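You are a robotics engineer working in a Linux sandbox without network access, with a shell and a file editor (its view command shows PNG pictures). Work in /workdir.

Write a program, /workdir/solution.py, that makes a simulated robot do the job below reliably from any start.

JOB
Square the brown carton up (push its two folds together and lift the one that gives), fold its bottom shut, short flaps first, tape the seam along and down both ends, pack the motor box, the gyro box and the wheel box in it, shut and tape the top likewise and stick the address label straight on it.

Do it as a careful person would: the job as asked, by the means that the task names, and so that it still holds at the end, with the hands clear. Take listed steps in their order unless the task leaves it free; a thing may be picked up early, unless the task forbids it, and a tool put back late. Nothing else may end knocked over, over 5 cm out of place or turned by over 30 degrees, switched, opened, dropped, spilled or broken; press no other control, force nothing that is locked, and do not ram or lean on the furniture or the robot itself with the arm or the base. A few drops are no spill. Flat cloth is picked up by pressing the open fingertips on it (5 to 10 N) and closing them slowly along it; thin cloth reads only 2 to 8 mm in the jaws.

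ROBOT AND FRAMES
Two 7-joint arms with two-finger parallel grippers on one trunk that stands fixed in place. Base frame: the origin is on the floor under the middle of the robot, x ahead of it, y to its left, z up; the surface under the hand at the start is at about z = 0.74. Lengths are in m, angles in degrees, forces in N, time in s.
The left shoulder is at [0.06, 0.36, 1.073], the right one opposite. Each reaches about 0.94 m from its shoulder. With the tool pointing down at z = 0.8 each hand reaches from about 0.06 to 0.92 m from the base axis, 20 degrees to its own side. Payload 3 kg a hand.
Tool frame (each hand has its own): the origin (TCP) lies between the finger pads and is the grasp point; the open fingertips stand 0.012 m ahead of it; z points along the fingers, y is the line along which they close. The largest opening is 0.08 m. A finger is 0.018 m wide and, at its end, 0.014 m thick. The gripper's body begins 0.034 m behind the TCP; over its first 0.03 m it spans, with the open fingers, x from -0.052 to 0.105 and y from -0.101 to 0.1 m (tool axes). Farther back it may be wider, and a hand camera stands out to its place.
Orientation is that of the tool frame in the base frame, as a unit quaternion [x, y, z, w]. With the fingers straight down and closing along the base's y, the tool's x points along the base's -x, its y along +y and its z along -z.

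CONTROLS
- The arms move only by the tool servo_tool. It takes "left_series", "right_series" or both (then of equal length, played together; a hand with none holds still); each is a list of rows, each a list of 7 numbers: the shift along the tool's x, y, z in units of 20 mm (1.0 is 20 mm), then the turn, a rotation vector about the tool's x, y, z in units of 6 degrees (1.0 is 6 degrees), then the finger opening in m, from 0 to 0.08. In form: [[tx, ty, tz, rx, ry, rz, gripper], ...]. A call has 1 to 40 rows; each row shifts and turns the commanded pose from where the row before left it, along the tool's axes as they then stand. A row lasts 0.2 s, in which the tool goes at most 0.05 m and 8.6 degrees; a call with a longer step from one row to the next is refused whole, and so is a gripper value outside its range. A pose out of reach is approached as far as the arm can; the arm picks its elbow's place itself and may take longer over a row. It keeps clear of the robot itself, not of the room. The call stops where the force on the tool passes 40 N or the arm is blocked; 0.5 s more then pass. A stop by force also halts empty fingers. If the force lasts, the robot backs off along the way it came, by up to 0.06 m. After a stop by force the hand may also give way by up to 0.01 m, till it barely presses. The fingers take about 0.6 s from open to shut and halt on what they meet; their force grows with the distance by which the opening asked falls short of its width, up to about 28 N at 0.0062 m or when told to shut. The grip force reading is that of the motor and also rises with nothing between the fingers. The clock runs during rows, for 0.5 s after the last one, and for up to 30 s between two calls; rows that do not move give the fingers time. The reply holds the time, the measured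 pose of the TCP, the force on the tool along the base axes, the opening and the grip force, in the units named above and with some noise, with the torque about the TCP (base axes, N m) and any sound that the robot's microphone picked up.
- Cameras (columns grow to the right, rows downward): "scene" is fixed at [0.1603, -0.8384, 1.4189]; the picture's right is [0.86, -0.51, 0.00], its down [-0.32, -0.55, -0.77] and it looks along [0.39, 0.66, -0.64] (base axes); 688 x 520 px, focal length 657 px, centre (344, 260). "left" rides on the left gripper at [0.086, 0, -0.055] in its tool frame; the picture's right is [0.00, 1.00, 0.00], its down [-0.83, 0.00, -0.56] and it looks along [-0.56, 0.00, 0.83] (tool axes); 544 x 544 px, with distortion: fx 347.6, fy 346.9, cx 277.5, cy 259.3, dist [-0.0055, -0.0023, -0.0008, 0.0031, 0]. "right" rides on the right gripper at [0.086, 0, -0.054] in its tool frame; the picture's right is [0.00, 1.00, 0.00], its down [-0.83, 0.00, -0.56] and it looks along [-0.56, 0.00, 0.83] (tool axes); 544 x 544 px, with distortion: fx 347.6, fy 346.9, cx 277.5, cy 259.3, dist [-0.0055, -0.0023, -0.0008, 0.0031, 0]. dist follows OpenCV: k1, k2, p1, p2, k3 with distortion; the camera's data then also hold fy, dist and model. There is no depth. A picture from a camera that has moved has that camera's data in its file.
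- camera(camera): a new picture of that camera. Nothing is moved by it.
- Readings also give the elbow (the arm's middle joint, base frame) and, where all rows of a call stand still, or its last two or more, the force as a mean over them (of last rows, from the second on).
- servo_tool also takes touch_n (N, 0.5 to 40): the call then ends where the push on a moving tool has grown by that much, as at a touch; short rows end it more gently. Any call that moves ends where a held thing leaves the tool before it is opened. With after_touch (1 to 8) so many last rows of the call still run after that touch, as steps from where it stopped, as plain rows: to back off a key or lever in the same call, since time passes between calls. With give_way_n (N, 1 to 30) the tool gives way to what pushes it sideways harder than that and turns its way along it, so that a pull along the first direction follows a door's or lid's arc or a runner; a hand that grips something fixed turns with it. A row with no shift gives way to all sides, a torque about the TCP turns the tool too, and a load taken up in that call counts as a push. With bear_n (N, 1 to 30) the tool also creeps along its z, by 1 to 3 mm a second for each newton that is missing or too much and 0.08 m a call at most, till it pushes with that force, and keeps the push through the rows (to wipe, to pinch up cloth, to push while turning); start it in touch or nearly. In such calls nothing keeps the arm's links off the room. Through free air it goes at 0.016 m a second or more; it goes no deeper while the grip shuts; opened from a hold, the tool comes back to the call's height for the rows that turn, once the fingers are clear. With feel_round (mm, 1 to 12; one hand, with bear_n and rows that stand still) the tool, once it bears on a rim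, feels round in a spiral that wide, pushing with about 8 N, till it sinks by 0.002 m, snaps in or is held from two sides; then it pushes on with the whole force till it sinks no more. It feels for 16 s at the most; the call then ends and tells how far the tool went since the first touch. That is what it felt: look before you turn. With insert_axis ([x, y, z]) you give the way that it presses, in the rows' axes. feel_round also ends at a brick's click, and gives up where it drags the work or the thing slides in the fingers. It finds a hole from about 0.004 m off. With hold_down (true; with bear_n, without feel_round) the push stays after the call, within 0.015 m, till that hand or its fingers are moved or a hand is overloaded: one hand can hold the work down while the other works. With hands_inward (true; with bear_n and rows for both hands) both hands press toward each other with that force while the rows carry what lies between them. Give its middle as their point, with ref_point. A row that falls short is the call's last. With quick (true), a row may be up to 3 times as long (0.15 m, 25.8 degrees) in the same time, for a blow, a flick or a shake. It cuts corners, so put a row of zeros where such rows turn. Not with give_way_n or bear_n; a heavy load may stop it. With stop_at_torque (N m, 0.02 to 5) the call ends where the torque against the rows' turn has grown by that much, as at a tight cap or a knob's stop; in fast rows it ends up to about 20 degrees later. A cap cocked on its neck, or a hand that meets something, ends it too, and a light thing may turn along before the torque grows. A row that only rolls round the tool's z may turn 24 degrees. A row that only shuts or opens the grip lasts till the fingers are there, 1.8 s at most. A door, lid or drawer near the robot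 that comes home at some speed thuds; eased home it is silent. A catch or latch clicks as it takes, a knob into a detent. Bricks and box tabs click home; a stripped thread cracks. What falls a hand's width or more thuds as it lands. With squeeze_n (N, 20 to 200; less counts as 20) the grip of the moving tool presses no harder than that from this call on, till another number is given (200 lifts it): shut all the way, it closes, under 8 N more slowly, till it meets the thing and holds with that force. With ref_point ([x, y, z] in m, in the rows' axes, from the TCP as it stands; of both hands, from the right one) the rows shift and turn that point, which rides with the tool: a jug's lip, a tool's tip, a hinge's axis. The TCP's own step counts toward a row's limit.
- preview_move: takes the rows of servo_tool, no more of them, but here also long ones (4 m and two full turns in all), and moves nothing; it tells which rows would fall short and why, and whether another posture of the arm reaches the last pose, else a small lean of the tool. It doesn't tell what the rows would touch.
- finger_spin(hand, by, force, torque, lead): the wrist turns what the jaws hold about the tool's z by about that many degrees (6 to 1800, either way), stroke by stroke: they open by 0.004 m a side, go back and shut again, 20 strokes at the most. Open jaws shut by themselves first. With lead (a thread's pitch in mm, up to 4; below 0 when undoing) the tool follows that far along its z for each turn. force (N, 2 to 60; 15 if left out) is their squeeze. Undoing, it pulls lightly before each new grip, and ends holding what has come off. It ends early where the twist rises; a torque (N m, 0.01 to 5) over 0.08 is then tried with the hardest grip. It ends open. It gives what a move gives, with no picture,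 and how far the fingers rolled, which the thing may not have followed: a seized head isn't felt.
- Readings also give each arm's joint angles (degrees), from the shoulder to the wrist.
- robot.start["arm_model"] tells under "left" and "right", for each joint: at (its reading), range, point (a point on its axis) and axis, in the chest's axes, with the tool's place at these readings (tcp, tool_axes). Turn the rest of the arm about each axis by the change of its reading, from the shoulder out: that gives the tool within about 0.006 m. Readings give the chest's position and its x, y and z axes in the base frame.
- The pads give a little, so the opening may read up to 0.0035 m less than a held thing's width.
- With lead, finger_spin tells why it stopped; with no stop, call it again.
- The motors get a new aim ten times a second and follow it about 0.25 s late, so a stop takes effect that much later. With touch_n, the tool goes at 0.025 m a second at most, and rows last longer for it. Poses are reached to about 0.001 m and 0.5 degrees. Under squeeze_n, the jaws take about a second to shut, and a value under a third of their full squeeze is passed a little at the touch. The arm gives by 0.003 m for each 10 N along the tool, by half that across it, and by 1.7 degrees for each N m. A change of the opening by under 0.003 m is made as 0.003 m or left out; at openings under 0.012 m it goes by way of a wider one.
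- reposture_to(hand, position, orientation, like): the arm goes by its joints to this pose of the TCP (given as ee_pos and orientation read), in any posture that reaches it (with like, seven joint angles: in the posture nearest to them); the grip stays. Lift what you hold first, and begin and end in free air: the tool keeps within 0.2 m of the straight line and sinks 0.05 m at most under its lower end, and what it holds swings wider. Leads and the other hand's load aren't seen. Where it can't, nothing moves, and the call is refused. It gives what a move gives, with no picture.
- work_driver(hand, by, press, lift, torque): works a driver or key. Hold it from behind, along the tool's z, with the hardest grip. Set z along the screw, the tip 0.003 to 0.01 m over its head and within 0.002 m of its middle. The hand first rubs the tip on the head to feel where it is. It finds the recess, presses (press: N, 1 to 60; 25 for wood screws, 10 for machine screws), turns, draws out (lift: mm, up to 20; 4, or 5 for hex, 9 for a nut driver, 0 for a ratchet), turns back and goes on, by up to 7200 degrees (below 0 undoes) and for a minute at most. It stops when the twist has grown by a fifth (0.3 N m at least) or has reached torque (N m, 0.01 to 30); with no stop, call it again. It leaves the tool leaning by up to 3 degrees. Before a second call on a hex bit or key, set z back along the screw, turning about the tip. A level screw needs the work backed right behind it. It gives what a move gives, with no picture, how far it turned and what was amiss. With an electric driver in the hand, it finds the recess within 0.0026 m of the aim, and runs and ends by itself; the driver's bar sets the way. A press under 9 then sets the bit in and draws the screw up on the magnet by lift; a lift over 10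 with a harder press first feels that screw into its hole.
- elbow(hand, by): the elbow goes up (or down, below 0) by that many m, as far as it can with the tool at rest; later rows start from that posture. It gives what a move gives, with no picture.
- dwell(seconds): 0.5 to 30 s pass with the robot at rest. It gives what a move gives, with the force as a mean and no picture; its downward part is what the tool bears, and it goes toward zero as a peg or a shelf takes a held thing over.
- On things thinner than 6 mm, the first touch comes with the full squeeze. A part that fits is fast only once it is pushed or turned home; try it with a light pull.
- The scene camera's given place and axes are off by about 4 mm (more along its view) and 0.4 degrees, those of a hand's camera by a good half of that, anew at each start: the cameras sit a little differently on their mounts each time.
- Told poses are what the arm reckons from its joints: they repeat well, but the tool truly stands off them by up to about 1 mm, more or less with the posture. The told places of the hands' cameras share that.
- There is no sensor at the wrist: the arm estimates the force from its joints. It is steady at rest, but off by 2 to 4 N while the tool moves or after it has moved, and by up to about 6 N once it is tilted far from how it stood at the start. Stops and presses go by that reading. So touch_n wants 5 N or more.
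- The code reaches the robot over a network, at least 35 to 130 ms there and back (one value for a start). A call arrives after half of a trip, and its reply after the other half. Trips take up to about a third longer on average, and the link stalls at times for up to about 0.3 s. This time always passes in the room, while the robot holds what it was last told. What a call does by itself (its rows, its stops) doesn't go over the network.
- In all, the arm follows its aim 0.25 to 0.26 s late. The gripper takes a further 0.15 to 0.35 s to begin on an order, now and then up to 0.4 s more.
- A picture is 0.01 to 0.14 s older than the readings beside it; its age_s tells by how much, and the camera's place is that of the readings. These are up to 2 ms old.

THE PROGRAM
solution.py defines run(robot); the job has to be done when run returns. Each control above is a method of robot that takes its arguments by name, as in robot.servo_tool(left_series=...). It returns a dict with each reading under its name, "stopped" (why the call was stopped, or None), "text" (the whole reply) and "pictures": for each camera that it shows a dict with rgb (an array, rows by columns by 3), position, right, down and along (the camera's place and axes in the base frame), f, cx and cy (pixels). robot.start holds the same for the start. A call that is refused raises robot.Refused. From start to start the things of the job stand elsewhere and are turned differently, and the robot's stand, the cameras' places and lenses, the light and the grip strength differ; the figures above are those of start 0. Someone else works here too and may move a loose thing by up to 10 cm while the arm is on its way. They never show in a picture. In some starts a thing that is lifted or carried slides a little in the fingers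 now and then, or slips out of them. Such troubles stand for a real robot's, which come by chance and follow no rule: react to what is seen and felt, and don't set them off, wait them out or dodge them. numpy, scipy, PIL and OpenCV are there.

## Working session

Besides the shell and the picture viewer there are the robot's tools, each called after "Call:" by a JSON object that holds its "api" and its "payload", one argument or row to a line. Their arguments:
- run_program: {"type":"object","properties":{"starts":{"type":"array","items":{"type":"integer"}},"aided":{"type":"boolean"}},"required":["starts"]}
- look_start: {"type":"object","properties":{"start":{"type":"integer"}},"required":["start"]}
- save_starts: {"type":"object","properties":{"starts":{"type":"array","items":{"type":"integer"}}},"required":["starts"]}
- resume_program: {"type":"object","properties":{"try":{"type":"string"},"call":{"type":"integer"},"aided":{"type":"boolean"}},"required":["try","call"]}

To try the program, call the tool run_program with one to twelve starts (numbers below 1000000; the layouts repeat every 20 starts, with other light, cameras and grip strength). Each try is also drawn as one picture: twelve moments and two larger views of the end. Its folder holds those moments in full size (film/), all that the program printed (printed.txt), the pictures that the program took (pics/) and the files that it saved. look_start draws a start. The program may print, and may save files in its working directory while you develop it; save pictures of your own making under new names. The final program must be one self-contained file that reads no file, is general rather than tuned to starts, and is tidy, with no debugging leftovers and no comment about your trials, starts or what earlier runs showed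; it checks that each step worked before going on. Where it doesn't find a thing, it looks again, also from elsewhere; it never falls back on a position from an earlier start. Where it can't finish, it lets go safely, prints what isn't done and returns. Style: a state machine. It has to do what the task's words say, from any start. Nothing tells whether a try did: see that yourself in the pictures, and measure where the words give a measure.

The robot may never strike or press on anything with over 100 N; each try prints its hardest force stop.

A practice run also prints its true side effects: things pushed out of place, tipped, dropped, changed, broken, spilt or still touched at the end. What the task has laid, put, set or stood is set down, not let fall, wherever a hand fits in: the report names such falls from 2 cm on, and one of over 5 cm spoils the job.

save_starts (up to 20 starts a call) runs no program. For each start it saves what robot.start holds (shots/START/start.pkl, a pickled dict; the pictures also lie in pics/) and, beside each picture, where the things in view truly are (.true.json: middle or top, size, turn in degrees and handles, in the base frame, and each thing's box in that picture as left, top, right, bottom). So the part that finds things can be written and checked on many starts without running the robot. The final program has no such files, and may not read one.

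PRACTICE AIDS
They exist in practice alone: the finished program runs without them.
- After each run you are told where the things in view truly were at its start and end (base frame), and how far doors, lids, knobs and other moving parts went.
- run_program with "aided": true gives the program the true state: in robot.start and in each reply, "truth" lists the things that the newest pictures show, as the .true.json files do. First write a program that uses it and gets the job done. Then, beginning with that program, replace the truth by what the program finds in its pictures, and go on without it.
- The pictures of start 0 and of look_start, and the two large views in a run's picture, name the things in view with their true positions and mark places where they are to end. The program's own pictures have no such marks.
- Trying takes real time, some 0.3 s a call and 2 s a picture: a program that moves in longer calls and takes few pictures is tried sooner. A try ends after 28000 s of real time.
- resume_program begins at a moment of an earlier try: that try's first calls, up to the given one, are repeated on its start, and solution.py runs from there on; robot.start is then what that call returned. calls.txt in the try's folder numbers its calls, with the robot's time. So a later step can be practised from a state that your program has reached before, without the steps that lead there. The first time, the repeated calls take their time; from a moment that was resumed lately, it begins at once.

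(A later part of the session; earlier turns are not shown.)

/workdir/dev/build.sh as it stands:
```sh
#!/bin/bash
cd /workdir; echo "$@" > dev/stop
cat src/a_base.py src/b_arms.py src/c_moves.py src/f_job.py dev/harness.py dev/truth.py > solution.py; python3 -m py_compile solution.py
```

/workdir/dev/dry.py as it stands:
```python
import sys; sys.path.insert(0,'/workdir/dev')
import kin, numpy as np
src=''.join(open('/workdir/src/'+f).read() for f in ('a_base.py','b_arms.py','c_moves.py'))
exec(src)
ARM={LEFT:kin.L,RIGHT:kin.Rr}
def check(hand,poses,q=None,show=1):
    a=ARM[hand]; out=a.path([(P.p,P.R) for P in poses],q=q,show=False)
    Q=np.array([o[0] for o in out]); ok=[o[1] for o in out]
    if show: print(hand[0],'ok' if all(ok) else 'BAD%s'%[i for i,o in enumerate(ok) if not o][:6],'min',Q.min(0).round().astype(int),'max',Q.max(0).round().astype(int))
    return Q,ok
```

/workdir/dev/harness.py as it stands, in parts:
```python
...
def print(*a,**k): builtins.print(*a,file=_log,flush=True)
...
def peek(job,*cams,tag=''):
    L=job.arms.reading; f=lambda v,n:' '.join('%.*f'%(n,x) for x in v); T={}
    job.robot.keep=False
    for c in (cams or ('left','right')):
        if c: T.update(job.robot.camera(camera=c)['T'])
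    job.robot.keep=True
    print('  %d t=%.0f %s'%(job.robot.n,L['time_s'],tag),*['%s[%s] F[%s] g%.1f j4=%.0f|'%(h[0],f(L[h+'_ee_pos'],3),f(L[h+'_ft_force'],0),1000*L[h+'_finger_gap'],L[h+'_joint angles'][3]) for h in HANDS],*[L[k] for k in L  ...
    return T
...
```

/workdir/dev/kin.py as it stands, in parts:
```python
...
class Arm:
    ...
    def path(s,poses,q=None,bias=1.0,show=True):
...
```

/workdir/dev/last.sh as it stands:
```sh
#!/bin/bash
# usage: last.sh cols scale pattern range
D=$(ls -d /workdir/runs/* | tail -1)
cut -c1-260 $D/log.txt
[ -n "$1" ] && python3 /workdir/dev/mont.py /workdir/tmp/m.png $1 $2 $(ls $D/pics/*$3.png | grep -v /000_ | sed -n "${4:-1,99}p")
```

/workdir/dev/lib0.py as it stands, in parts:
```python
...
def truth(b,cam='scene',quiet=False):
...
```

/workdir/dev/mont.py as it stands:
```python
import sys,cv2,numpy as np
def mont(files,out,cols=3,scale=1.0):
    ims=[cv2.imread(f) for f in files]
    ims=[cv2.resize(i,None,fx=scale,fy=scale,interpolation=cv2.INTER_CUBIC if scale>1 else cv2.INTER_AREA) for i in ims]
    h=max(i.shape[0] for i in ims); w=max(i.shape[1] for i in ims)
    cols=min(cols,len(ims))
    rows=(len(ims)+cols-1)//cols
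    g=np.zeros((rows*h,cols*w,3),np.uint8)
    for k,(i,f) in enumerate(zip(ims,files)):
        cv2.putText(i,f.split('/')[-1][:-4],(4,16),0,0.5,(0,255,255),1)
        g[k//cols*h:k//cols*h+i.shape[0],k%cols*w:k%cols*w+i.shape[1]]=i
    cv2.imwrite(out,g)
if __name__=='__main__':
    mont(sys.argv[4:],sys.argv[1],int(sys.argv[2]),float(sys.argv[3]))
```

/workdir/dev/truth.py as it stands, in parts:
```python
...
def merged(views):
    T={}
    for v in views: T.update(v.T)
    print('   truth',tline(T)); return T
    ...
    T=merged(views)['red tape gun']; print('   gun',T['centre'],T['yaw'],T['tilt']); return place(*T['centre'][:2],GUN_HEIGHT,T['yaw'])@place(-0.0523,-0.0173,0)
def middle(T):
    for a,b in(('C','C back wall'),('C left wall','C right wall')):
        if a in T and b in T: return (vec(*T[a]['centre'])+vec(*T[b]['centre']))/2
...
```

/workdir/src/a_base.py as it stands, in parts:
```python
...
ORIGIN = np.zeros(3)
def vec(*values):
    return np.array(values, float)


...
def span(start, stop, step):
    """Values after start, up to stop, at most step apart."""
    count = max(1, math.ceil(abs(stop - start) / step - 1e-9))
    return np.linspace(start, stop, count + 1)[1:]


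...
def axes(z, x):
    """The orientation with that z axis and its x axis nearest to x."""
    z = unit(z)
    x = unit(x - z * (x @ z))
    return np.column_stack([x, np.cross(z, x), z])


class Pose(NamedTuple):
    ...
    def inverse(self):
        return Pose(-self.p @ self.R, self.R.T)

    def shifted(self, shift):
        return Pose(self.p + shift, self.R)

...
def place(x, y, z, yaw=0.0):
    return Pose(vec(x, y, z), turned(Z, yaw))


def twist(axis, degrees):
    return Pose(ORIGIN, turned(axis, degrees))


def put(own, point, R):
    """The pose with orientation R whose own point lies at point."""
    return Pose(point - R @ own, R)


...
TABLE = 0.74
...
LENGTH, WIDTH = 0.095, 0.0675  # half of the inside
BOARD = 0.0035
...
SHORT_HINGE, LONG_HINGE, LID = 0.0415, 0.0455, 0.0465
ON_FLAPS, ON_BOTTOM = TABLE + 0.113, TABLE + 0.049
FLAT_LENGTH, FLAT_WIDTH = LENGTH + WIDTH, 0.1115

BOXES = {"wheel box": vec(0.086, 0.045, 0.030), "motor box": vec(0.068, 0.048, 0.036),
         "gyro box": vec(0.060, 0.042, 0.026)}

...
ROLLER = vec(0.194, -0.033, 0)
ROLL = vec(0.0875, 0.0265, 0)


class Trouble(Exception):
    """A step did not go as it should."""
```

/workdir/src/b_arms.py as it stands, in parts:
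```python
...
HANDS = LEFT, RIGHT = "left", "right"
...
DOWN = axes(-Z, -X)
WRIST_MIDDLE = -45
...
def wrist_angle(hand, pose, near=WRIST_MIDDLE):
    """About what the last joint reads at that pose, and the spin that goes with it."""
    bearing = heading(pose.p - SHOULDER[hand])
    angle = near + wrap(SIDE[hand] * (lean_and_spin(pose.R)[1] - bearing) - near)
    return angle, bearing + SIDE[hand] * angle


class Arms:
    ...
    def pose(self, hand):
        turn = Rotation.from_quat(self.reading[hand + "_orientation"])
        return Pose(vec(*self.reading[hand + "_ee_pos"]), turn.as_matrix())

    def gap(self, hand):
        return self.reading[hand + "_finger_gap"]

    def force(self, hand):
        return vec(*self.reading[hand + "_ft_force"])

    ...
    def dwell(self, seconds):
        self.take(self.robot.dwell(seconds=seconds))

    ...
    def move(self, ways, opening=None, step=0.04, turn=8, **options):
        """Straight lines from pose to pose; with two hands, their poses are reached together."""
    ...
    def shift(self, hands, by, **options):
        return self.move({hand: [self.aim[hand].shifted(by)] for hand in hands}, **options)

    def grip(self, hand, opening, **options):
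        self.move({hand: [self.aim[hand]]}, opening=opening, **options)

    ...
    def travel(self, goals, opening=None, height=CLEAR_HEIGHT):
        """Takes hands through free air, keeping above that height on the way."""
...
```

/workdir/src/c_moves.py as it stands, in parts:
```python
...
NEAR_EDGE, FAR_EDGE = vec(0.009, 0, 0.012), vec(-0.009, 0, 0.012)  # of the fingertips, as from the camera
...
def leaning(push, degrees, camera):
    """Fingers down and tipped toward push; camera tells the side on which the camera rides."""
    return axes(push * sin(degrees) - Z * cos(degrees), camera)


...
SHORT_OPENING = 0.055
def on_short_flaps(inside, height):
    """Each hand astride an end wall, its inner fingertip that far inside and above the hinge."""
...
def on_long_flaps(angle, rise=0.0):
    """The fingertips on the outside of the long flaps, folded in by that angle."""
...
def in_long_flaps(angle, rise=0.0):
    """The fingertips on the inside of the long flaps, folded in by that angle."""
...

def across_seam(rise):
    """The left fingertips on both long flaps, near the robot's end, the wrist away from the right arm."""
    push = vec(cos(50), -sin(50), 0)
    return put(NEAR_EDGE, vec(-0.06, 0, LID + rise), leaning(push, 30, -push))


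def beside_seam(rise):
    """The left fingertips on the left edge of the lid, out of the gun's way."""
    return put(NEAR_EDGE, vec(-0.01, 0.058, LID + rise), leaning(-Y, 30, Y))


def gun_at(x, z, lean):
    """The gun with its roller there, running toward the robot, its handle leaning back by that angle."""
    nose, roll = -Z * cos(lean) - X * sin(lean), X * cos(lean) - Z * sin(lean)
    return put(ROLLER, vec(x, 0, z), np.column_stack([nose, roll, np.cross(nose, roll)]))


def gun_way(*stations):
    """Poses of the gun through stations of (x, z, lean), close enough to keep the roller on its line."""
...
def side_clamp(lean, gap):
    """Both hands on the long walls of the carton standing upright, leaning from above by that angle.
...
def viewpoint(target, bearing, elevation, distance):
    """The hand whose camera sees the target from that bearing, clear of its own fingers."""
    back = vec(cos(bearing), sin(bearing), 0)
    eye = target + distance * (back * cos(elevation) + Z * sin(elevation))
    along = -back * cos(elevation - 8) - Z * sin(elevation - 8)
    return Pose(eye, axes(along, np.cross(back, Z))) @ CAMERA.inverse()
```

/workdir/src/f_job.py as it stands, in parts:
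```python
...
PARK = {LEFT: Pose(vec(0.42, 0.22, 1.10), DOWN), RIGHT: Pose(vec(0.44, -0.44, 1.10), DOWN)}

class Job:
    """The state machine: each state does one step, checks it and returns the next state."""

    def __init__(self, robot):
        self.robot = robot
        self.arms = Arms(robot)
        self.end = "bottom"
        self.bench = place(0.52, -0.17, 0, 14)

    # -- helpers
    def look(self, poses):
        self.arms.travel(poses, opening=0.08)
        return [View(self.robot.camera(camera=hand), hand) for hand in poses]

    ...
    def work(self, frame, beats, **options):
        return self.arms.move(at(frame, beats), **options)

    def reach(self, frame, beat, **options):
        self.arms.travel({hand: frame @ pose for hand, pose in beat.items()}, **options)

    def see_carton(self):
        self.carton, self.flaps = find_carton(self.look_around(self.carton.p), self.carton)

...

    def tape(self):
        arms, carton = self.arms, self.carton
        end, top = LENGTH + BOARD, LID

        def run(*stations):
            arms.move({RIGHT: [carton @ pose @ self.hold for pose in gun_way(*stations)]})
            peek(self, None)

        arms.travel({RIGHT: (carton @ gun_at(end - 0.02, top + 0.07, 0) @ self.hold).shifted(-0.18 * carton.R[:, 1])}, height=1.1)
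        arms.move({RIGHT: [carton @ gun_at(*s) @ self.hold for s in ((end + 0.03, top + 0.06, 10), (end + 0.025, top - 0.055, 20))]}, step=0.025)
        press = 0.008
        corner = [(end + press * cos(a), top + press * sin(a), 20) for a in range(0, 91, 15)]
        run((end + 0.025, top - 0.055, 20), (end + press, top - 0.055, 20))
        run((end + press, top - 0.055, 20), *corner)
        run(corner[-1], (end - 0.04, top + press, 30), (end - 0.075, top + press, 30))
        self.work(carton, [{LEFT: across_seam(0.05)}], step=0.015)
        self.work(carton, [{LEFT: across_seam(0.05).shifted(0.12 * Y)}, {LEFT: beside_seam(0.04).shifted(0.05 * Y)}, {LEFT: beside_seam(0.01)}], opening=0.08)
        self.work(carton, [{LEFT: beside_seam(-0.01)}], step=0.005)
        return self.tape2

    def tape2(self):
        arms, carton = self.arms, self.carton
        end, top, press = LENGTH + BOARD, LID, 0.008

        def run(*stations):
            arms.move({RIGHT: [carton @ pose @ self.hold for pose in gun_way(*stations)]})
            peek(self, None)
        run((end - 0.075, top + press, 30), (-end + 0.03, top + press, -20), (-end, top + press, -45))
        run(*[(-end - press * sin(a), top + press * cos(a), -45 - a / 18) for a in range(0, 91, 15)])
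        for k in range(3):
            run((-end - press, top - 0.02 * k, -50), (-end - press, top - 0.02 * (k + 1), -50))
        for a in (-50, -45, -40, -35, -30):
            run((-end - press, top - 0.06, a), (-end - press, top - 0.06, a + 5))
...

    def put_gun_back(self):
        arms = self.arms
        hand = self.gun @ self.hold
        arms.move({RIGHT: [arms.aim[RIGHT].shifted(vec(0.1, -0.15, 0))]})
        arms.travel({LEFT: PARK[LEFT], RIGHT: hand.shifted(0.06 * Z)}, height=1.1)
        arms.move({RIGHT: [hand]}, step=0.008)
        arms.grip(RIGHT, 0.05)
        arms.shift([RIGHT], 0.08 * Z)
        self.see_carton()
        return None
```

View /workdir/tmp/m.png

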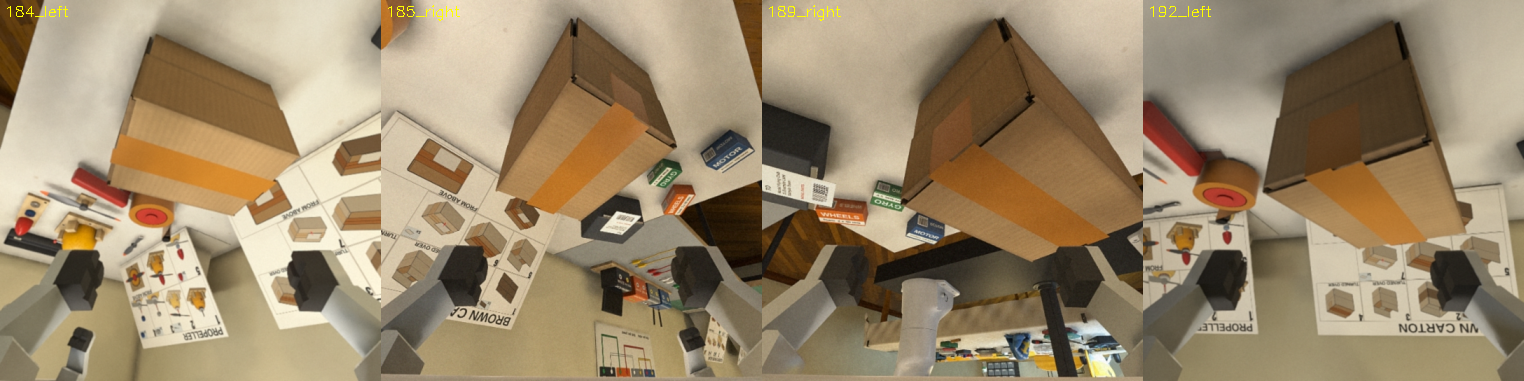

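```bash
cd /workdir; python3 - <<'E'
p='src/f_job.py'; s=open(p).read()
a=s.index("    def tape(self):"); b=s.index("    def put_gun_back")
s=s[:a]+'''    def tape(self):
        arms, carton = self.arms, self.carton
        end, top = LENGTH + BOARD, LID
        arms.travel({RIGHT: (carton @ gun_at(end - 0.02, top + 0.07, 0) @ self.hold).shifted(-0.18 * carton.R[:, 1])}, height=1.1)
        arms.move({RIGHT: [carton @ gun_at(end + 0.03, top + 0.06, 10) @ self.hold]}, step=0.03)
        roller = Roller(arms, carton, self.hold, (end + 0.03, top + 0.06, 10))
        roller.go((end + 0.025, top - TAIL, 25), (end + 0.005, top - TAIL, 25))
        roller.bear(X)
        roller.go((end + 0.005, top - 0.003, 25), (end + 0.005, top + 0.013, 25))
        roller.clear_corner()
        roller.go((end - 0.002, top + 0.013, 25), (end - 0.002, top + 0.0065, 25))
        roller.bear(Z)
        roller.go((end - 0.075, top + 0.0065, 20))
        self.work(carton, [{LEFT: across_seam(0.05)}], step=0.015)
        self.work(carton, [{LEFT: across_seam(0.05).shifted(0.1 * Y)}, {LEFT: beside_seam(0.04).shifted(0.04 * Y)}, {LEFT: beside_seam(0.01)}], opening=0.08)
        self.work(carton, [{LEFT: beside_seam(-0.009)}], step=0.005)
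        roller.go((-0.03, top + 0.007, -10), (-end + 0.02, top + 0.0055, -40), (-end + 0.008, top + 0.0055, -47))
        roller.bear(Z)
        roller.go((-end + 0.002, top + 0.0055, -50), (-end - 0.007, top + 0.009, -55), (-end - 0.013, top + 0.002, -55),
                  (-end - 0.011, top - 0.006, -55), (-end - 0.004, top - 0.012, -55))
        roller.bear(-X)
        arms.heard = ""
        roller.go((-end - 0.004, top - TAIL, -55), (-end - 0.004, top - TAIL, -46))
        for lean in range(-42, -29, 4):
            if "snap" in arms.heard:
                break
            roller.go((-end - 0.004, top - TAIL, lean))
        roller.go((-end - 0.03, top - TAIL, -35), (-end - 0.035, top + 0.05, -20), (-end, top + 0.08, 0))
        self.work(carton, [{LEFT: beside_seam(0.05)}])
        return self.put_gun_back

'''+s[b:]
s=s.replace('''        arms.shift([RIGHT], 0.08 * Z)
        self.see_carton()
        return None
''','''        arms.shift([RIGHT], 0.08 * Z)
        return self.turn_over if self.end == "bottom" else self.take_label

    def turn_over(self):
        arms = self.arms
        self.see_carton()
        upright = self.carton @ twist(Y, 180)
        self.reach(upright.shifted(0.1 * Z), side_clamp(-45, 0.04), opening=0.06); peek(self, None)
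        self.work(upright, [side_clamp(-45, 0.02)], step=0.02)
        self.work(upright, [side_clamp(-45, -0.006)], step=0.004); peek(self, 'scene')
        high = place(*self.bench.p[:2], 0.96, self.bench.yaw)
        goal = self.bench.shifted(ON_BOTTOM * Z)
        self.work(high @ twist(Y, 180), [side_clamp(-45, -0.006)], step=0.015); peek(self, 'scene')
        self.work(high @ twist(Y, 180), [side_clamp(lean, -0.006) for lean in span(-45, -1, 5)]); peek(self, 'scene')
        for a, b in ((-180, -90), (-90, 0)):
            beats = [{hand: twist(Y, angle) @ pose for hand, pose in side_clamp(-1, -0.006).items()} for angle in span(a, b, 6)]
            self.work(high, beats); peek(self, 'scene'); print([arms.reading[h + '_joint angles'] for h in HANDS])
        self.work(high, [side_clamp(lean, -0.006) for lean in span(0, 30, 5)]); peek(self, 'scene')
        self.work(goal.shifted(0.02 * Z), [side_clamp(30, -0.006)], step=0.015); peek(self, 'scene')
        self.work(goal, [side_clamp(30, -0.006)], step=0.004); peek(self, 'scene')
        self.work(goal, [side_clamp(30, 0.03)], step=0.006)
        self.work(goal.shifted(0.16 * Z), [side_clamp(30, 0.07)])
        self.carton, self.end = goal, "top"
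        self.see_carton()
        return self.splay

    def splay(self):
        return None
''')
s=s.replace('''class Job:
''','''class Roller:
    """Leads the tape gun's roller over the carton and learns from its touch where it truly is."""

    def __init__(self, arms, carton, hold, station):
        self.arms, self.carton, self.hold, self.station = arms, carton, hold, station
        self.offset = ORIGIN

    def go(self, *stations):
        way = [self.carton @ pose.shifted(self.offset) @ self.hold for pose in gun_way(self.station, *stations)]
        self.arms.move({RIGHT: way + way[-1:]})
        self.station = stations[-1]
        print('   roller', self.arms.robot.n, np.round(vec(*self.station) * [1e3, 1e3, 1], 1), 'give', np.round(1e3 * self.give(), 1), 'off', np.round(1e3 * self.offset, 1), np.round(self.arms.force(RIGHT) @ self.carton.R), self.arms.gap(RIGHT), self.arms.heard[-30:])

    def give(self):
        """How far the roller stays behind its aim, in the carton's axes."""
        roller = self.hold.inverse()(ROLLER)
        return (self.arms.pose(RIGHT)(roller) - self.arms.aim[RIGHT](roller)) @ self.carton.R

    def bear(self, normal):
        """Presses the roller on the face with that normal, neither too lightly nor too hard."""
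        wanted, share = (0.0048, 1.0) if normal[2] else (0.0045, 0.7)
        for _ in range(5):
            excess = self.give() @ normal - wanted
            if abs(excess) < 0.0013:
                return
            self.offset = self.offset + normal * np.clip(excess / share, -0.006, 0.012)
            self.go(self.station)
        raise Trouble("the roller did not find the carton")

    def clear_corner(self):
        """Raises the roller till the far wall no longer holds it back."""
        for _ in range(5):
            if self.give()[0] < 0.0005:
                return
            self.offset = self.offset + 0.004 * Z
            self.go(self.station)
        raise Trouble("the roller did not get over the edge")


class Job:
''')
open(p,'w').write(s)
p='src/a_base.py'; s=open(p).read()
s=s.replace("ROLL = vec(0.0875, 0.0265, 0)\n","ROLL = vec(0.0875, 0.0265, 0)\nTAIL = 0.052  # of tape down each end\n")
open(p,'w').write(s)
E
cat > tmp/t1.py <<'E'
exec(open('/workdir/dev/dry.py').read())
for c in [(0.52,-0.17,14),(0.56,-0.17,14),(0.52,-0.10,22),(0.52,-0.25,7)]:
    print(c); up=place(c[0],c[1],ON_FLAPS,c[2])@twist(Y,180); high=place(c[0],c[1],0.96,c[2]); goal=place(c[0],c[1],ON_BOTTOM,c[2])
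    for h in HANDS:
        P=[up.shifted(0.1*Z)@side_clamp(-45,0.04)[h],up@side_clamp(-45,0)[h],high@twist(Y,180)@side_clamp(-45,0)[h]]+[high@twist(Y,a)@side_clamp(-1,0)[h] for a in (-180,-135,-90,-45,0)]+[high@side_clamp(30,0)[h],goal@side_clamp(30,0)[h]]
        if c[1]==-0.17 and c[0]==0.52: ARM[h].path([(p.p,p.R) for p in P])
        else: check(h,P)
E
python3 tmp/t1.py; dev/build.sh splay
```

```text
(0.52, -0.17, 14)
l ok  [  32   11   12  129   90   20 -116] m 44 elb [0.17 0.27 1.37] wr [0.38 0.05 1.12]
l ok  [  41   28    6  118  108   20 -133] m 52 elb [0.22 0.21 1.31] wr [ 0.41 -0.    1.04]
l ok  [  37   15   11  124   86   18 -110] m 50 elb [0.18 0.25 1.36] wr [0.39 0.01 1.13]
l ok  [  20   23   15  130  133   65 -164] m 30 elb [0.24 0.27 1.33] wr [0.43 0.1  1.04]
l ok  [ -15   33   52  129  127   52 -130] m 37 elb [0.29 0.35 1.31] wr [0.44 0.11 1.04]
l ok  [-25  42  63 129 124  45 -90] m 39 elb [0.31 0.39 1.28] wr [0.44 0.11 1.05]
l ok  [-26  42  64 128 124  44 -45] m 39 elb [0.31 0.4  1.29] wr [0.44 0.11 1.05]
l ok  [-27  42  65 128 124  44   0] m 39 elb [0.31 0.4  1.28] wr [0.45 0.11 1.06]
l ok  [ 15  14  29 125 111  26  43] m 49 elb [0.19 0.28 1.36] wr [0.41 0.04 1.14]
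l ok  [ 20  37  21 118 128  32  15] m 36 elb [0.28 0.25 1.28] wr [0.44 0.04 0.99]
r ok  [  -5   10   -1  127   46   69 -137] m 47 elb [ 0.2  -0.37  1.37] wr [ 0.52 -0.4   1.14]
r ok  [ -10   21   10  129   51   56 -143] m 44 elb [ 0.25 -0.38  1.34] wr [ 0.51 -0.36  1.05]
r ok  [  -5    8    4  130   48   66 -134] m 44 elb [ 0.18 -0.37  1.38] wr [ 0.5  -0.37  1.15]
r ok  [ -24   30   13  120   64   98 -149] m 54 elb [ 0.27 -0.43  1.31] wr [ 0.55 -0.46  1.03]
r ok  [ -15   28    3  120   66  102 -106] m 53 elb [ 0.27 -0.41  1.31] wr [ 0.54 -0.46  1.03]
r ok  [-13  27   0 121  66 104 -61] m 53 elb [ 0.27 -0.41  1.32] wr [ 0.54 -0.46  1.04]
r ok  [-13  26   0 121  67 105 -15] m 53 elb [ 0.27 -0.41  1.32] wr [ 0.54 -0.47  1.04]
r ok  [-11  27  -1 120  69 105  31] m 54 elb [ 0.27 -0.4   1.32] wr [ 0.55 -0.46  1.04]
r ok  [  0  11  -6 126  56  81  40] m 48 elb [ 0.2  -0.37  1.37] wr [ 0.52 -0.41  1.14]
r ok  [ -3  33  -2 122  61  71  25] m 52 elb [ 0.3  -0.37  1.29] wr [ 0.54 -0.4   0.98]
(0.56, -0.17, 14)
l ok min [ -24   15   11  111   80   18 -163] max [ 33  44  61 124 129  62  46]
r ok min [ -24   14   -6  111   45   57 -145] max [  0  37  15 122  69 105  42]
(0.52, -0.1, 22)
l ok min [ -42    4  -10  128   99   16 -167] max [ 52  41  72 142 140  69  38]
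r ok min [ -18   12   -3  113   45   56 -146] max [  6  36  17 124  69 104  42]
(0.52, -0.25, 7)
l ok min [ -12   20   12  103   73   17 -162] max [ 38  47  59 118 126  57  51]
r ok min [ -31    6   -9  121   45   57 -151] max [ -7  32  10 132  66 108  38]
```

Call:
{"api": "resume_program", "payload": {
  "try": "032_start6",
  "call": 100,
  "aided": true
}}

```text
start 6: the program ran to its end; ended at 272 s after 50 calls; force stops 0; side effects: none; picture: runs/035_start6/film.png
truly, at the start (base frame, m): brown carton middle [0.498, -0.112, 0.742], turned -95.0 degrees; motor box middle [0.377, 0.095, 0.758], turned -157.0 degrees; brown carton inside top [0.46, -0.108, 0.811], turned -95.0 degrees; gyro box middle [0.496, 0.084, 0.753], turned 31.0 degrees; wheel box middle [0.512, 0.195, 0.755], turned -133.0 degrees; address label middle [0.63, 0.109, 0.815], turned -59.0 degrees; label feeder middle [0.663, 0.128, 0.777], turned -59.0 degrees; brown carton back wall middle [0.486, -0.246, 0.75], turned to 178.0 degrees (shut 90.0, open 0.0); brown carton right wall middle [0.483, -0.274, 0.744], turned to 2.0 degrees (shut 90.0, open 0.0); brown carton back bottom flap middle [0.407, -0.238, 0.75], turned to 0.0 degrees (shut 90.0, open 0.0); brown carton right bottom flap middle [0.408, -0.266, 0.744], turned to -0.0 degrees (shut 90.0, open 0.0); brown carton back top flap middle [0.564, -0.253, 0.75], turned to 0.0 degrees (shut 90.0, open 0.0); brown carton right top flap middle [0.558, -0.28, 0.744], turned to -0.0 degrees (shut 90.0, open 0.0); brown carton front bottom flap middle [0.42, -0.104, 0.742], turned to 0.0 degrees (shut 90.0, open 0.0); brown carton left wall middle [0.501, -0.084, 0.748], turned to 2.0 degrees (shut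 90.0, open 0.0); brown carton front top flap middle [0.577, -0.119, 0.742], turned to 0.0 degrees (shut 90.0, open 0.0)
truly, at the end (base frame, m): brown carton middle [0.499, -0.104, 0.786], turned 14.0 degrees; motor box middle [0.377, 0.095, 0.758], turned -157.0 degrees; gyro box middle [0.496, 0.084, 0.753], turned 31.0 degrees; wheel box middle [0.512, 0.195, 0.755], turned -133.0 degrees; address label middle [0.63, 0.109, 0.815], turned -59.0 degrees; brown carton front top flap middle [0.499, -0.104, 0.865], turned to 0.5 degrees (shut 90.0, open 0.0); brown carton left top flap middle [0.423, -0.194, 0.862], turned to -0.0 degrees (shut 90.0, open 0.0); brown carton back top flap middle [0.536, -0.237, 0.865], turned to 1.2 degrees (shut 90.0, open 0.0); brown carton left wall middle [0.423, -0.194, 0.786], turned to 88.2 degrees (shut 90.0, open 0.0); brown carton right top flap middle [0.611, -0.148, 0.862], turned to 0.0 degrees (shut 90.0, open 0.0); brown carton back wall middle [0.536, -0.238, 0.786], turned to 91.8 degrees (shut 90.0, open 0.0); brown carton left bottom flap middle [0.457, -0.185, 0.746], turned to 90.0 degrees (shut 90.0, open 0.0); brown carton front bottom flap middle [0.507, -0.137, 0.742], turned to 90.3 degrees (shut 90.0, open 0.0); brown carton back bottom flap middle [0.528, -0.204, 0.742], turned to 90.3 degrees (shut 90.0, open 0.0); brown carton right wall middle [0.612, -0.148, 0.786], turned to 88.2 degrees (shut 90.0, open 0.0); brown carton right bottom flap middle [0.578, -0.157, 0.749], turned to 95.0 degrees (shut 90.0, open 0.0)
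truly, parts that move: brown carton back wall turns from 90 (shut) to 0 (open) degrees: 178 at the start, 91.8 to 178 on the way, 91.8 at the end; brown carton right wall turns from 90 (shut) to 0 (open) degrees: 2 at the start, 2 to 88.2 on the way, 88.2 at the end; brown carton back bottom flap turns from 90 (shut) to 0 (open) degrees: 0 at the start, 0 to 90.7 on the way, 90.3 at the end; brown carton right bottom flap turns from 90 (shut) to 0 (open) degrees: -0 at the start, -0 to 97.6 on the way, 95 at the end; brown carton back top flap turns from 90 (shut) to 0 (open) degrees: 0 at the start, 0 to 1.3 on the way, 1.2 at the end; brown carton right top flap turns from 90 (shut) to 0 (open) degrees: -0 at the start, -0 to -0 on the way, 0 at the end; brown carton front bottom flap turns from 90 (shut) to 0 (open) degrees: 0 at the start, 0 to 90.5 on the way, 90.3 at the end; brown carton left wall turns from 90 (shut) to 0 (open) degrees: 2 at the start, 2 to 88.2 on the way, 88.2 at the end
```

```bash
cd /workdir; dev/last.sh 4 0.55 ''
```

```text
resumed /workdir/runs/032_start6/ck_100_tape.pkl
   roller 103 [103.5  -5.5  25. ] give [ 5.8  1.3 -2.3] off [0. 0. 0.] [ 5.  0. -6.] 0.0218 
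   roller 104 [103.5  59.5  25. ] give [-2.6  0.2  0.4] off [0. 0. 0.] [-2.  1. -6.] 0.0218 rip
   roller 105 [96.5 53.  25. ] give [-5.5  0.3  4.9] off [0. 0. 0.] [-1. -0.  2.] 0.0218 riprip
   roller 106 [23.5 53.  20. ] give [-6.1 -0.5  4.7] off [0. 0. 0.] [ 0. -0.  3.] 0.0218 ripriprip, rip
   roller 110 [-90.5  52.  -47. ] give [0.9 0.  5.1] off [0. 0. 0.] [-1. -2.  3.] 0.0218 ripriprip, riprip, rip, rip
   roller 111 [-102.5   34.5  -55. ] give [-7.7 -0.9 -5.1] off [0. 0. 0.] [-9. -2. -5.] 0.0218 ripriprip, riprip, rip, riprip
   roller 112 [-102.5   34.5  -55. ] give [-3.3 -1.2 -0.8] off [-4.6  0.   0. ] [-3. -2. -7.] 0.0218 ripriprip, riprip, rip, riprip
   roller 113 [-102.5   -5.5  -46. ] give [-3.2  0.3 -0.1] off [-4.6  0.   0. ] [-3. -1. -7.] 0.0218 
   roller 114 [-102.5   -5.5  -42. ] give [-3.2 -0.3 -0.2] off [-4.6  0.   0. ] [-3. -0. -7.] 0.0218 snap
   roller 115 [-98.5 126.5   0. ] give [-2.5 -0.8 -0.1] off [-4.6  0.   0. ] [-3.  1. -6.] 0.0218 snap
== put_gun_back call 117 t=215
== turn_over call 123 t=228
   truth  bbf=90.5 fbf=90.4 lbf=91.8 lw=88.2 rbf=97.6 | C [0.513, -0.101, 0.853] yaw -164.0 tilt 90
  127 t=236  l[0.494 -0.046 0.951] F[1 1 -1] g60.1 j4=130| r[0.563 -0.291 0.951] F[-2 -1 -1] g60.1 j4=126| 
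  130 t=240  l[0.507 -0.086 0.851] F[-2 14 2] g60.1 j4=120| r[0.552 -0.252 0.851] F[3 -11 -1] g60.1 j4=129|  bbf=90.5 fbf=90.4 lbf=91.7 lw=88.2 rbf=97.6 | C [0.514, -0.101, 0.853] yaw -164.0 tilt 90
  132 t=242  l[0.499 -0.088 0.958] F[-2 13 0] g60.1 j4=126| r[0.539 -0.255 0.958] F[3 -12 -1] g60.1 j4=133|  bbf=90.5 fbf=90.4 lbf=91.4 lw=88.2 rbf=97.6 | C [0.506, -0.103, 0.959] yaw -166.0 tilt 90
  134 t=244  l[0.500 -0.090 0.946] F[-3 14 -1] g60.1 j4=127| r[0.538 -0.253 0.946] F[1 -14 -2] g60.1 j4=126|  bbf=90.5 fbf=90.4 lbf=91.2 lw=88.2 rbf=97.6 | C [0.506, -0.103, 0.958] yaw -166.0 tilt 90
  136 t=248  l[0.488 -0.093 0.958] F[-4 14 -4] g60.1 j4=126| r[0.527 -0.256 0.959] F[0 -12 -0] g60.1 j4=126|  bbf=90.4 fbf=90.4 lbf=90.7 lw=88.2 rbf=96.3 | C [0.503, -0.103, 0.956] yaw -57.0 tilt 91
[[-33.1, 60.4, 74.0, 125.5, 122.0, 29.1, -102.5], [103.8, -60.3, -111.7, 125.8, 29.4, 70.0, -36.0]]
  138 t=252  l[0.498 -0.091 0.971] F[-6 11 -1] g60.5 j4=121| r[0.540 -0.253 0.971] F[4 -11 -2] g60.1 j4=123|  bbf=90.4 fbf=90.4 lbf=90.3 lw=88.2 rbf=95.1 | C [0.499, -0.105, 0.959] yaw 14.0 tilt 90
[[-37.4, 81.8, 83.0, 120.7, 123.2, 12.5, -28.9], [114.9, -44.1, -122.5, 122.9, 46.0, 79.4, 44.2]]
  140 t=254  l[0.499 -0.088 0.979] F[-4 12 -0] g60.1 j4=110| r[0.540 -0.255 0.979] F[4 -11 -3] g60.1 j4=128|  bbf=90.4 fbf=90.4 lbf=90 lw=88.2 rbf=95.1 | C [0.5, -0.105, 0.96] yaw 13.0 tilt 90
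  142 t=257  l[0.499 -0.088 0.828] F[-3 14 -1] g60.1 j4=110| r[0.540 -0.255 0.829] F[2 -10 -2] g60.1 j4=127|  bbf=90.3 fbf=90.4 lbf=90 lw=88.2 rbf=95.1 | C [0.5, -0.105, 0.808] yaw 14.0 tilt 90
  144 t=258  l[0.499 -0.088 0.807] F[-4 15 -1] g60.1 j4=110| r[0.540 -0.255 0.808] F[4 -12 -2] g60.1 j4=126|  bbf=90.3 fbf=90.3 lbf=90 lw=88.2 rbf=95.1 | C [0.5, -0.105, 0.788] yaw 14.0 tilt 90
   truth  bbf=90.3 fbf=90.3 lbf=90 lw=88.2 rbf=95 | C [0.499, -0.104, 0.786] yaw 14.0 tilt 90
== splay call 150 t=272
```

View /workdir/tmp/m.png

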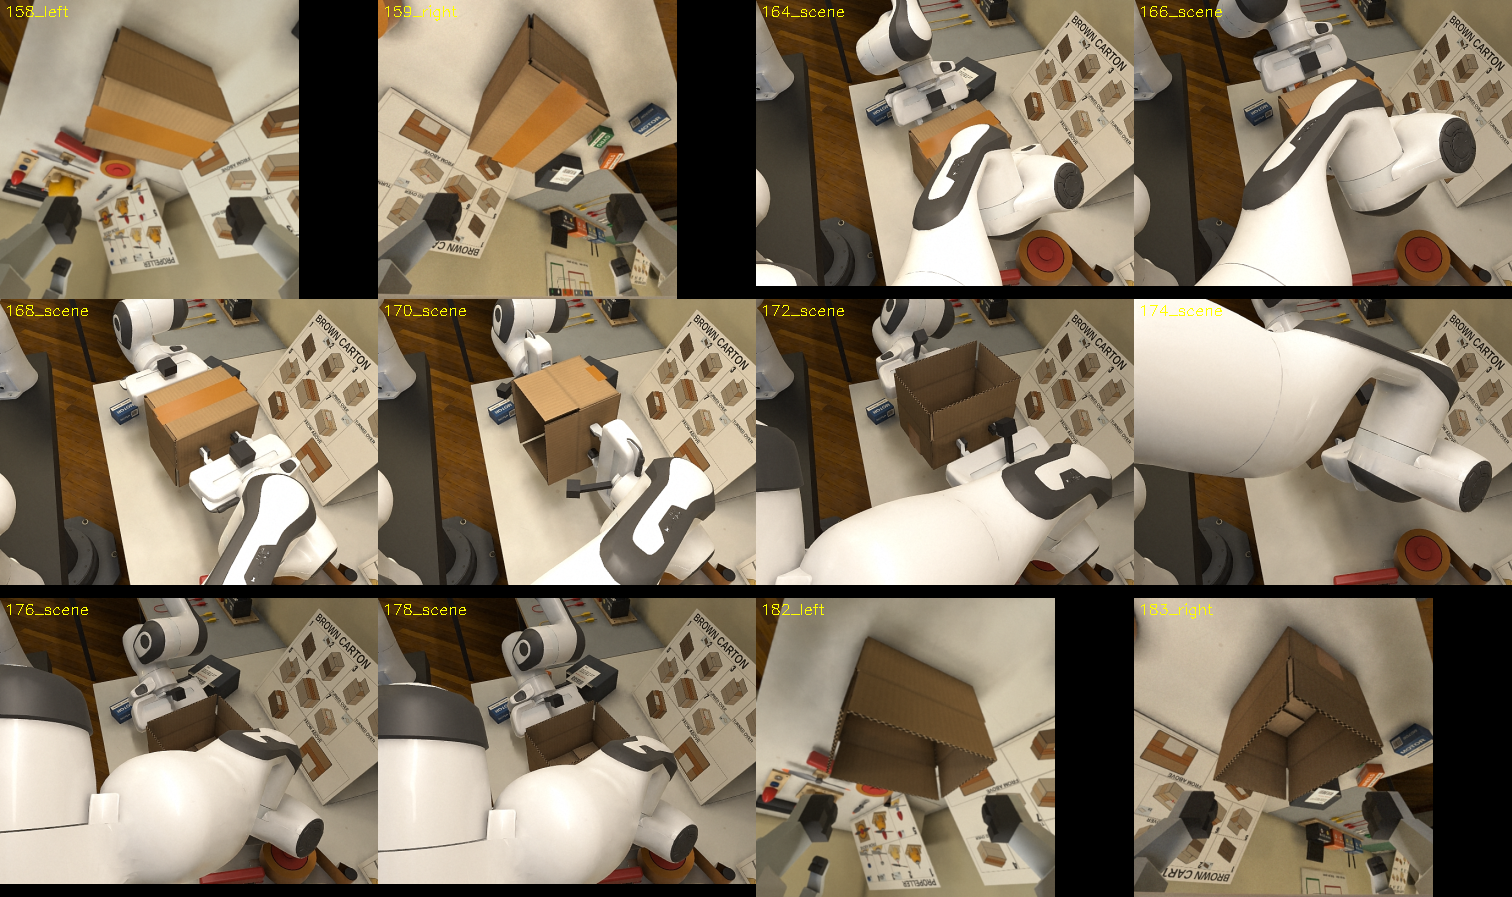

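```bash
cd /workdir; python3 - <<'E'
p='src/a_base.py'; s=open(p).read()
s=s.replace("TABLE + 0.049","TABLE + LID")
s=s.replace('''BOXES = {"wheel box": vec(0.086, 0.045, 0.030), "motor box": vec(0.068, 0.048, 0.036),
         "gyro box": vec(0.060, 0.042, 0.026)}''','''BOXES = {"motor box": vec(0.068, 0.048, 0.036), "gyro box": vec(0.060, 0.042, 0.026),
         "wheel box": vec(0.086, 0.045, 0.030)}''')
open(p,'w').write(s)
p='src/c_moves.py'; s=open(p).read()
s=s.replace('''def across_seam(rise):''','''def on_both_short_flaps(rise):
    """The left fingertips on both short flaps, out of the right long flap's sweep."""
    return put(NEAR_EDGE, vec(0, 0.04, SHORT_HINGE + rise), leaning(-Y, 12, Y))


def box_grip(size, rise=0.0):
    """A hand on the box's upper rim, a little toward the end at which its camera rides."""
    return Pose(vec(-0.014, 0, size[2] / 2 + 0.003 + rise), DOWN)


def in_carton(end, height):
    """A hand between the short flaps, toward that end (1 is far, -1 near), its camera toward the other."""
    return Pose(vec(0.029 * end, 0, height), axes(-Z, -end * X))


def across_seam(rise):''')
open(p,'w').write(s)
p='src/f_job.py'; s=open(p).read()
s=s.replace("(0.0048, 1.0) if normal[2] else (0.0045, 0.7)","(0.0048, 1.0) if normal[2] else (0.0065, 0.9)")
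s=s[:s.index("    def splay(self):")]+'''    def splay(self):
        arms, carton = self.arms, self.carton
        self.reach(carton, in_long_flaps(16, 0.05), opening=0.06)
        self.work(carton, [in_long_flaps(16)], step=0.01)
        self.work(carton, [in_long_flaps(angle) for angle in span(16, -85, 6)]); peek(self)
        arms.dwell(5)
        self.work(carton, [in_long_flaps(angle) for angle in span(-85, -15, 10)] + [in_long_flaps(-15, 0.07)])
        self.see_carton()
        arms.travel({RIGHT: PARK[RIGHT]})
        self.waiting = list(BOXES)
        return self.pack

    def pack(self):
        arms, carton = self.arms, self.carton
        name = self.waiting[0]
        size, end = BOXES[name], -1 if name == "motor box" else 1
        box = find_box(self.look({LEFT: viewpoint(vec(0.5, 0.1, TABLE), 180, 70, 0.4)}), name)
        box = min((box, box @ twist(Z, 180)), key=lambda pose: abs(wrist_angle(LEFT, pose @ box_grip(size))[0] - WRIST_MIDDLE))
        arms.travel({LEFT: box @ box_grip(size, 0.05)}, opening=0.07)
        self.work(box, [{LEFT: box_grip(size)}], step=0.015)
        arms.grip(LEFT, 0); peek(self, None, tag=name)
        arms.travel({LEFT: carton @ in_carton(end, 0.17)}, height=1.0)
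        self.work(carton, [{LEFT: in_carton(end, 0.06)}], step=0.02); peek(self, 'scene')
        self.work(carton, [{LEFT: in_carton(end, 0.012)}], step=0.005); T = peek(self, 'left'); print(T.get(name))
        arms.grip(LEFT, size[1] + 0.006); T = peek(self, 'left'); print(T.get(name))
        self.work(carton, [{LEFT: in_carton(end, 0.16)}], step=0.02); T = peek(self, 'left'); print(T.get(name))
        self.waiting.pop(0)
        return self.pack if self.waiting else self.fold_top_shorts

    def fold_top_shorts(self):
        arms = self.arms
        self.see_carton()
        carton = self.carton
        arms.travel({LEFT: PARK[LEFT], RIGHT: carton @ on_short_flaps(-0.018, 0.1)[RIGHT]}, opening=SHORT_OPENING)
        arms.travel({LEFT: carton @ on_short_flaps(-0.018, 0.1)[LEFT]})
        self.work(carton, [on_short_flaps(-0.016, 0.042)], step=0.02)
        self.work(carton, [on_short_flaps(0.03, 0.042), on_short_flaps(0.03, -0.007)], step=0.006); peek(self)
        arms.dwell(5)
        self.work(carton, [on_short_flaps(0.03, 0.05)], step=0.008); peek(self)
        self.work(carton, [on_short_flaps(-0.01, 0.1)])
        arms.travel({LEFT: PARK[LEFT]})
        return self.fold_top_longs

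    def fold_top_longs(self):
        arms = self.arms
        self.see_carton()
        carton = self.carton
        first = min(self.flaps["left"], self.flaps["right"]) - 14
        self.reach(carton, {LEFT: on_both_short_flaps(0.09), RIGHT: on_long_flaps(first, 0.08)[RIGHT].shifted(-0.01 * Y)}, opening=0.08)
        self.work(carton, [{LEFT: on_both_short_flaps(-0.004), RIGHT: on_long_flaps(first)[RIGHT]}], step=0.008); peek(self, 'left', 'right', 'scene')
        last = first
        for a in (-20, 10, 30, 55):
            self.work(carton, [{RIGHT: on_long_flaps(angle)[RIGHT]} for angle in span(last, a, 5)]); last = a; peek(self)
        self.work(carton, [{LEFT: on_both_short_flaps(0.09).shifted(0.02 * Y)}], step=0.015); peek(self)
        first -= 6
        self.work(carton, [{LEFT: on_long_flaps(first, 0.08)[LEFT].shifted(0.01 * Y)}, {LEFT: on_long_flaps(first)[LEFT]}], step=0.015); peek(self)
        last = first
        for a in (-20, 10, 55):
            self.work(carton, [{LEFT: on_long_flaps(angle)[LEFT]} for angle in span(last, a, 5)]); last = a; peek(self)
        self.work(carton, [on_long_flaps(angle) for angle in span(55, 92, 5)]); peek(self)
        arms.dwell(4)
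        self.work(carton, [on_long_flaps(angle) for angle in span(92, 30, 10)] + [on_long_flaps(25, 0.08)]); peek(self)
        return self.take_gun

    def take_label(self):
        return None
'''
open(p,'w').write(s)
p='dev/truth.py'; s=open(p).read()
s=s.replace("def middle(T):","def find_box(views,name):\n    T=merged(views)[name]; return place(*T['centre'],T['yaw'])\ndef middle(T):")
open(p,'w').write(s)
E
dev/build.sh take_gun
```

```text
(no output)
```

Call:
{"api": "resume_program", "payload": {
  "try": "035_start6",
  "call": 150,
  "aided": true
}}

```text
start 6: the program ran to its end; ended at 363 s after 49 calls; force stops 1, the hardest at 40 N; side effects: parcel label feed is still touched; picture: runs/036_start6/film.png
truly, at the start (base frame, m): brown carton middle [0.498, -0.112, 0.742], turned -95.0 degrees; motor box middle [0.377, 0.095, 0.758], turned -157.0 degrees; brown carton inside top [0.46, -0.108, 0.811], turned -95.0 degrees; gyro box middle [0.496, 0.084, 0.753], turned 31.0 degrees; wheel box middle [0.512, 0.195, 0.755], turned -133.0 degrees; address label middle [0.63, 0.109, 0.815], turned -59.0 degrees; label feeder middle [0.663, 0.128, 0.777], turned -59.0 degrees; brown carton back wall middle [0.486, -0.246, 0.75], turned to 178.0 degrees (shut 90.0, open 0.0); brown carton right wall middle [0.483, -0.274, 0.744], turned to 2.0 degrees (shut 90.0, open 0.0); brown carton back bottom flap middle [0.407, -0.238, 0.75], turned to 0.0 degrees (shut 90.0, open 0.0); brown carton right bottom flap middle [0.408, -0.266, 0.744], turned to -0.0 degrees (shut 90.0, open 0.0); brown carton back top flap middle [0.564, -0.253, 0.75], turned to 0.0 degrees (shut 90.0, open 0.0); brown carton right top flap middle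 [0.558, -0.28, 0.744], turned to -0.0 degrees (shut 90.0, open 0.0); brown carton front bottom flap middle [0.42, -0.104, 0.742], turned to 0.0 degrees (shut 90.0, open 0.0); brown carton left wall middle [0.501, -0.084, 0.748], turned to 2.0 degrees (shut 90.0, open 0.0); brown carton front top flap middle [0.577, -0.119, 0.742], turned to 0.0 degrees (shut 90.0, open 0.0)
truly, at the end (base frame, m): brown carton middle [0.498, -0.103, 0.786], turned 14.0 degrees; motor box middle [0.476, -0.183, 0.765], turned -166.0 degrees; brown carton inside top [0.515, -0.171, 0.748], turned 14.0 degrees; gyro box middle [0.56, -0.162, 0.76], turned -166.0 degrees; wheel box middle [0.512, 0.195, 0.755], turned -133.0 degrees; label feeder middle [0.663, 0.128, 0.777], turned -59.0 degrees; brown carton front top flap middle [0.492, -0.079, 0.855], turned to -46.8 degrees (shut 90.0, open 0.0); brown carton back top flap middle [0.542, -0.261, 0.854], turned to -47.1 degrees (shut 90.0, open 0.0); brown carton left top flap middle [0.423, -0.194, 0.862], turned to -0.0 degrees (shut 90.0, open 0.0); brown carton front bottom flap middle [0.506, -0.137, 0.742], turned to 90.3 degrees (shut 90.0, open 0.0); new propeller middle [0.499, -0.56, 0.765], turned 0.0 degrees; brown carton right wall middle [0.611, -0.147, 0.786], turned to 88.2 degrees (shut 90.0, open 0.0); brown carton right bottom flap middle [0.577, -0.156, 0.746], turned to 89.9 degrees (shut 90.0, open 0.0); brown carton right top flap middle [0.611, -0.146, 0.862], turned to 0.0 degrees (shut 90.0, open 0.0); red tape gun middle [0.589, -0.45, 0.769], turned -9.0 degrees; brown carton back wall middle [0.535, -0.237, 0.786], turned to 91.8 degrees (shut 90.0, open 0.0)
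truly, parts that move: brown carton back wall turns from 90 (shut) to 0 (open) degrees: 178 at the start, 91.8 to 178 on the way, 91.8 at the end; brown carton right wall turns from 90 (shut) to 0 (open) degrees: 2 at the start, 2 to 88.2 on the way, 88.2 at the end; brown carton back bottom flap turns from 90 (shut) to 0 (open) degrees: 0 at the start, 0 to 90.7 on the way, 90.1 at the end; brown carton right bottom flap turns from 90 (shut) to 0 (open) degrees: -0 at the start, -0 to 97.6 on the way, 89.9 at the end; brown carton back top flap turns from 90 (shut) to 0 (open) degrees: 0 at the start, -82.7 to 0 on the way, -47.1 at the end; brown carton right top flap turns from 90 (shut) to 0 (open) degrees: -0 at the start, -0 to -0 on the way, 0 at the end; brown carton front bottom flap turns from 90 (shut) to 0 (open) degrees: 0 at the start, 0 to 90.5 on the way, 90.3 at the end; brown carton left wall turns from 90 (shut) to 0 (open) degrees: 2 at the start, 2 to 88.2 on the way, 88.2 at the end
```

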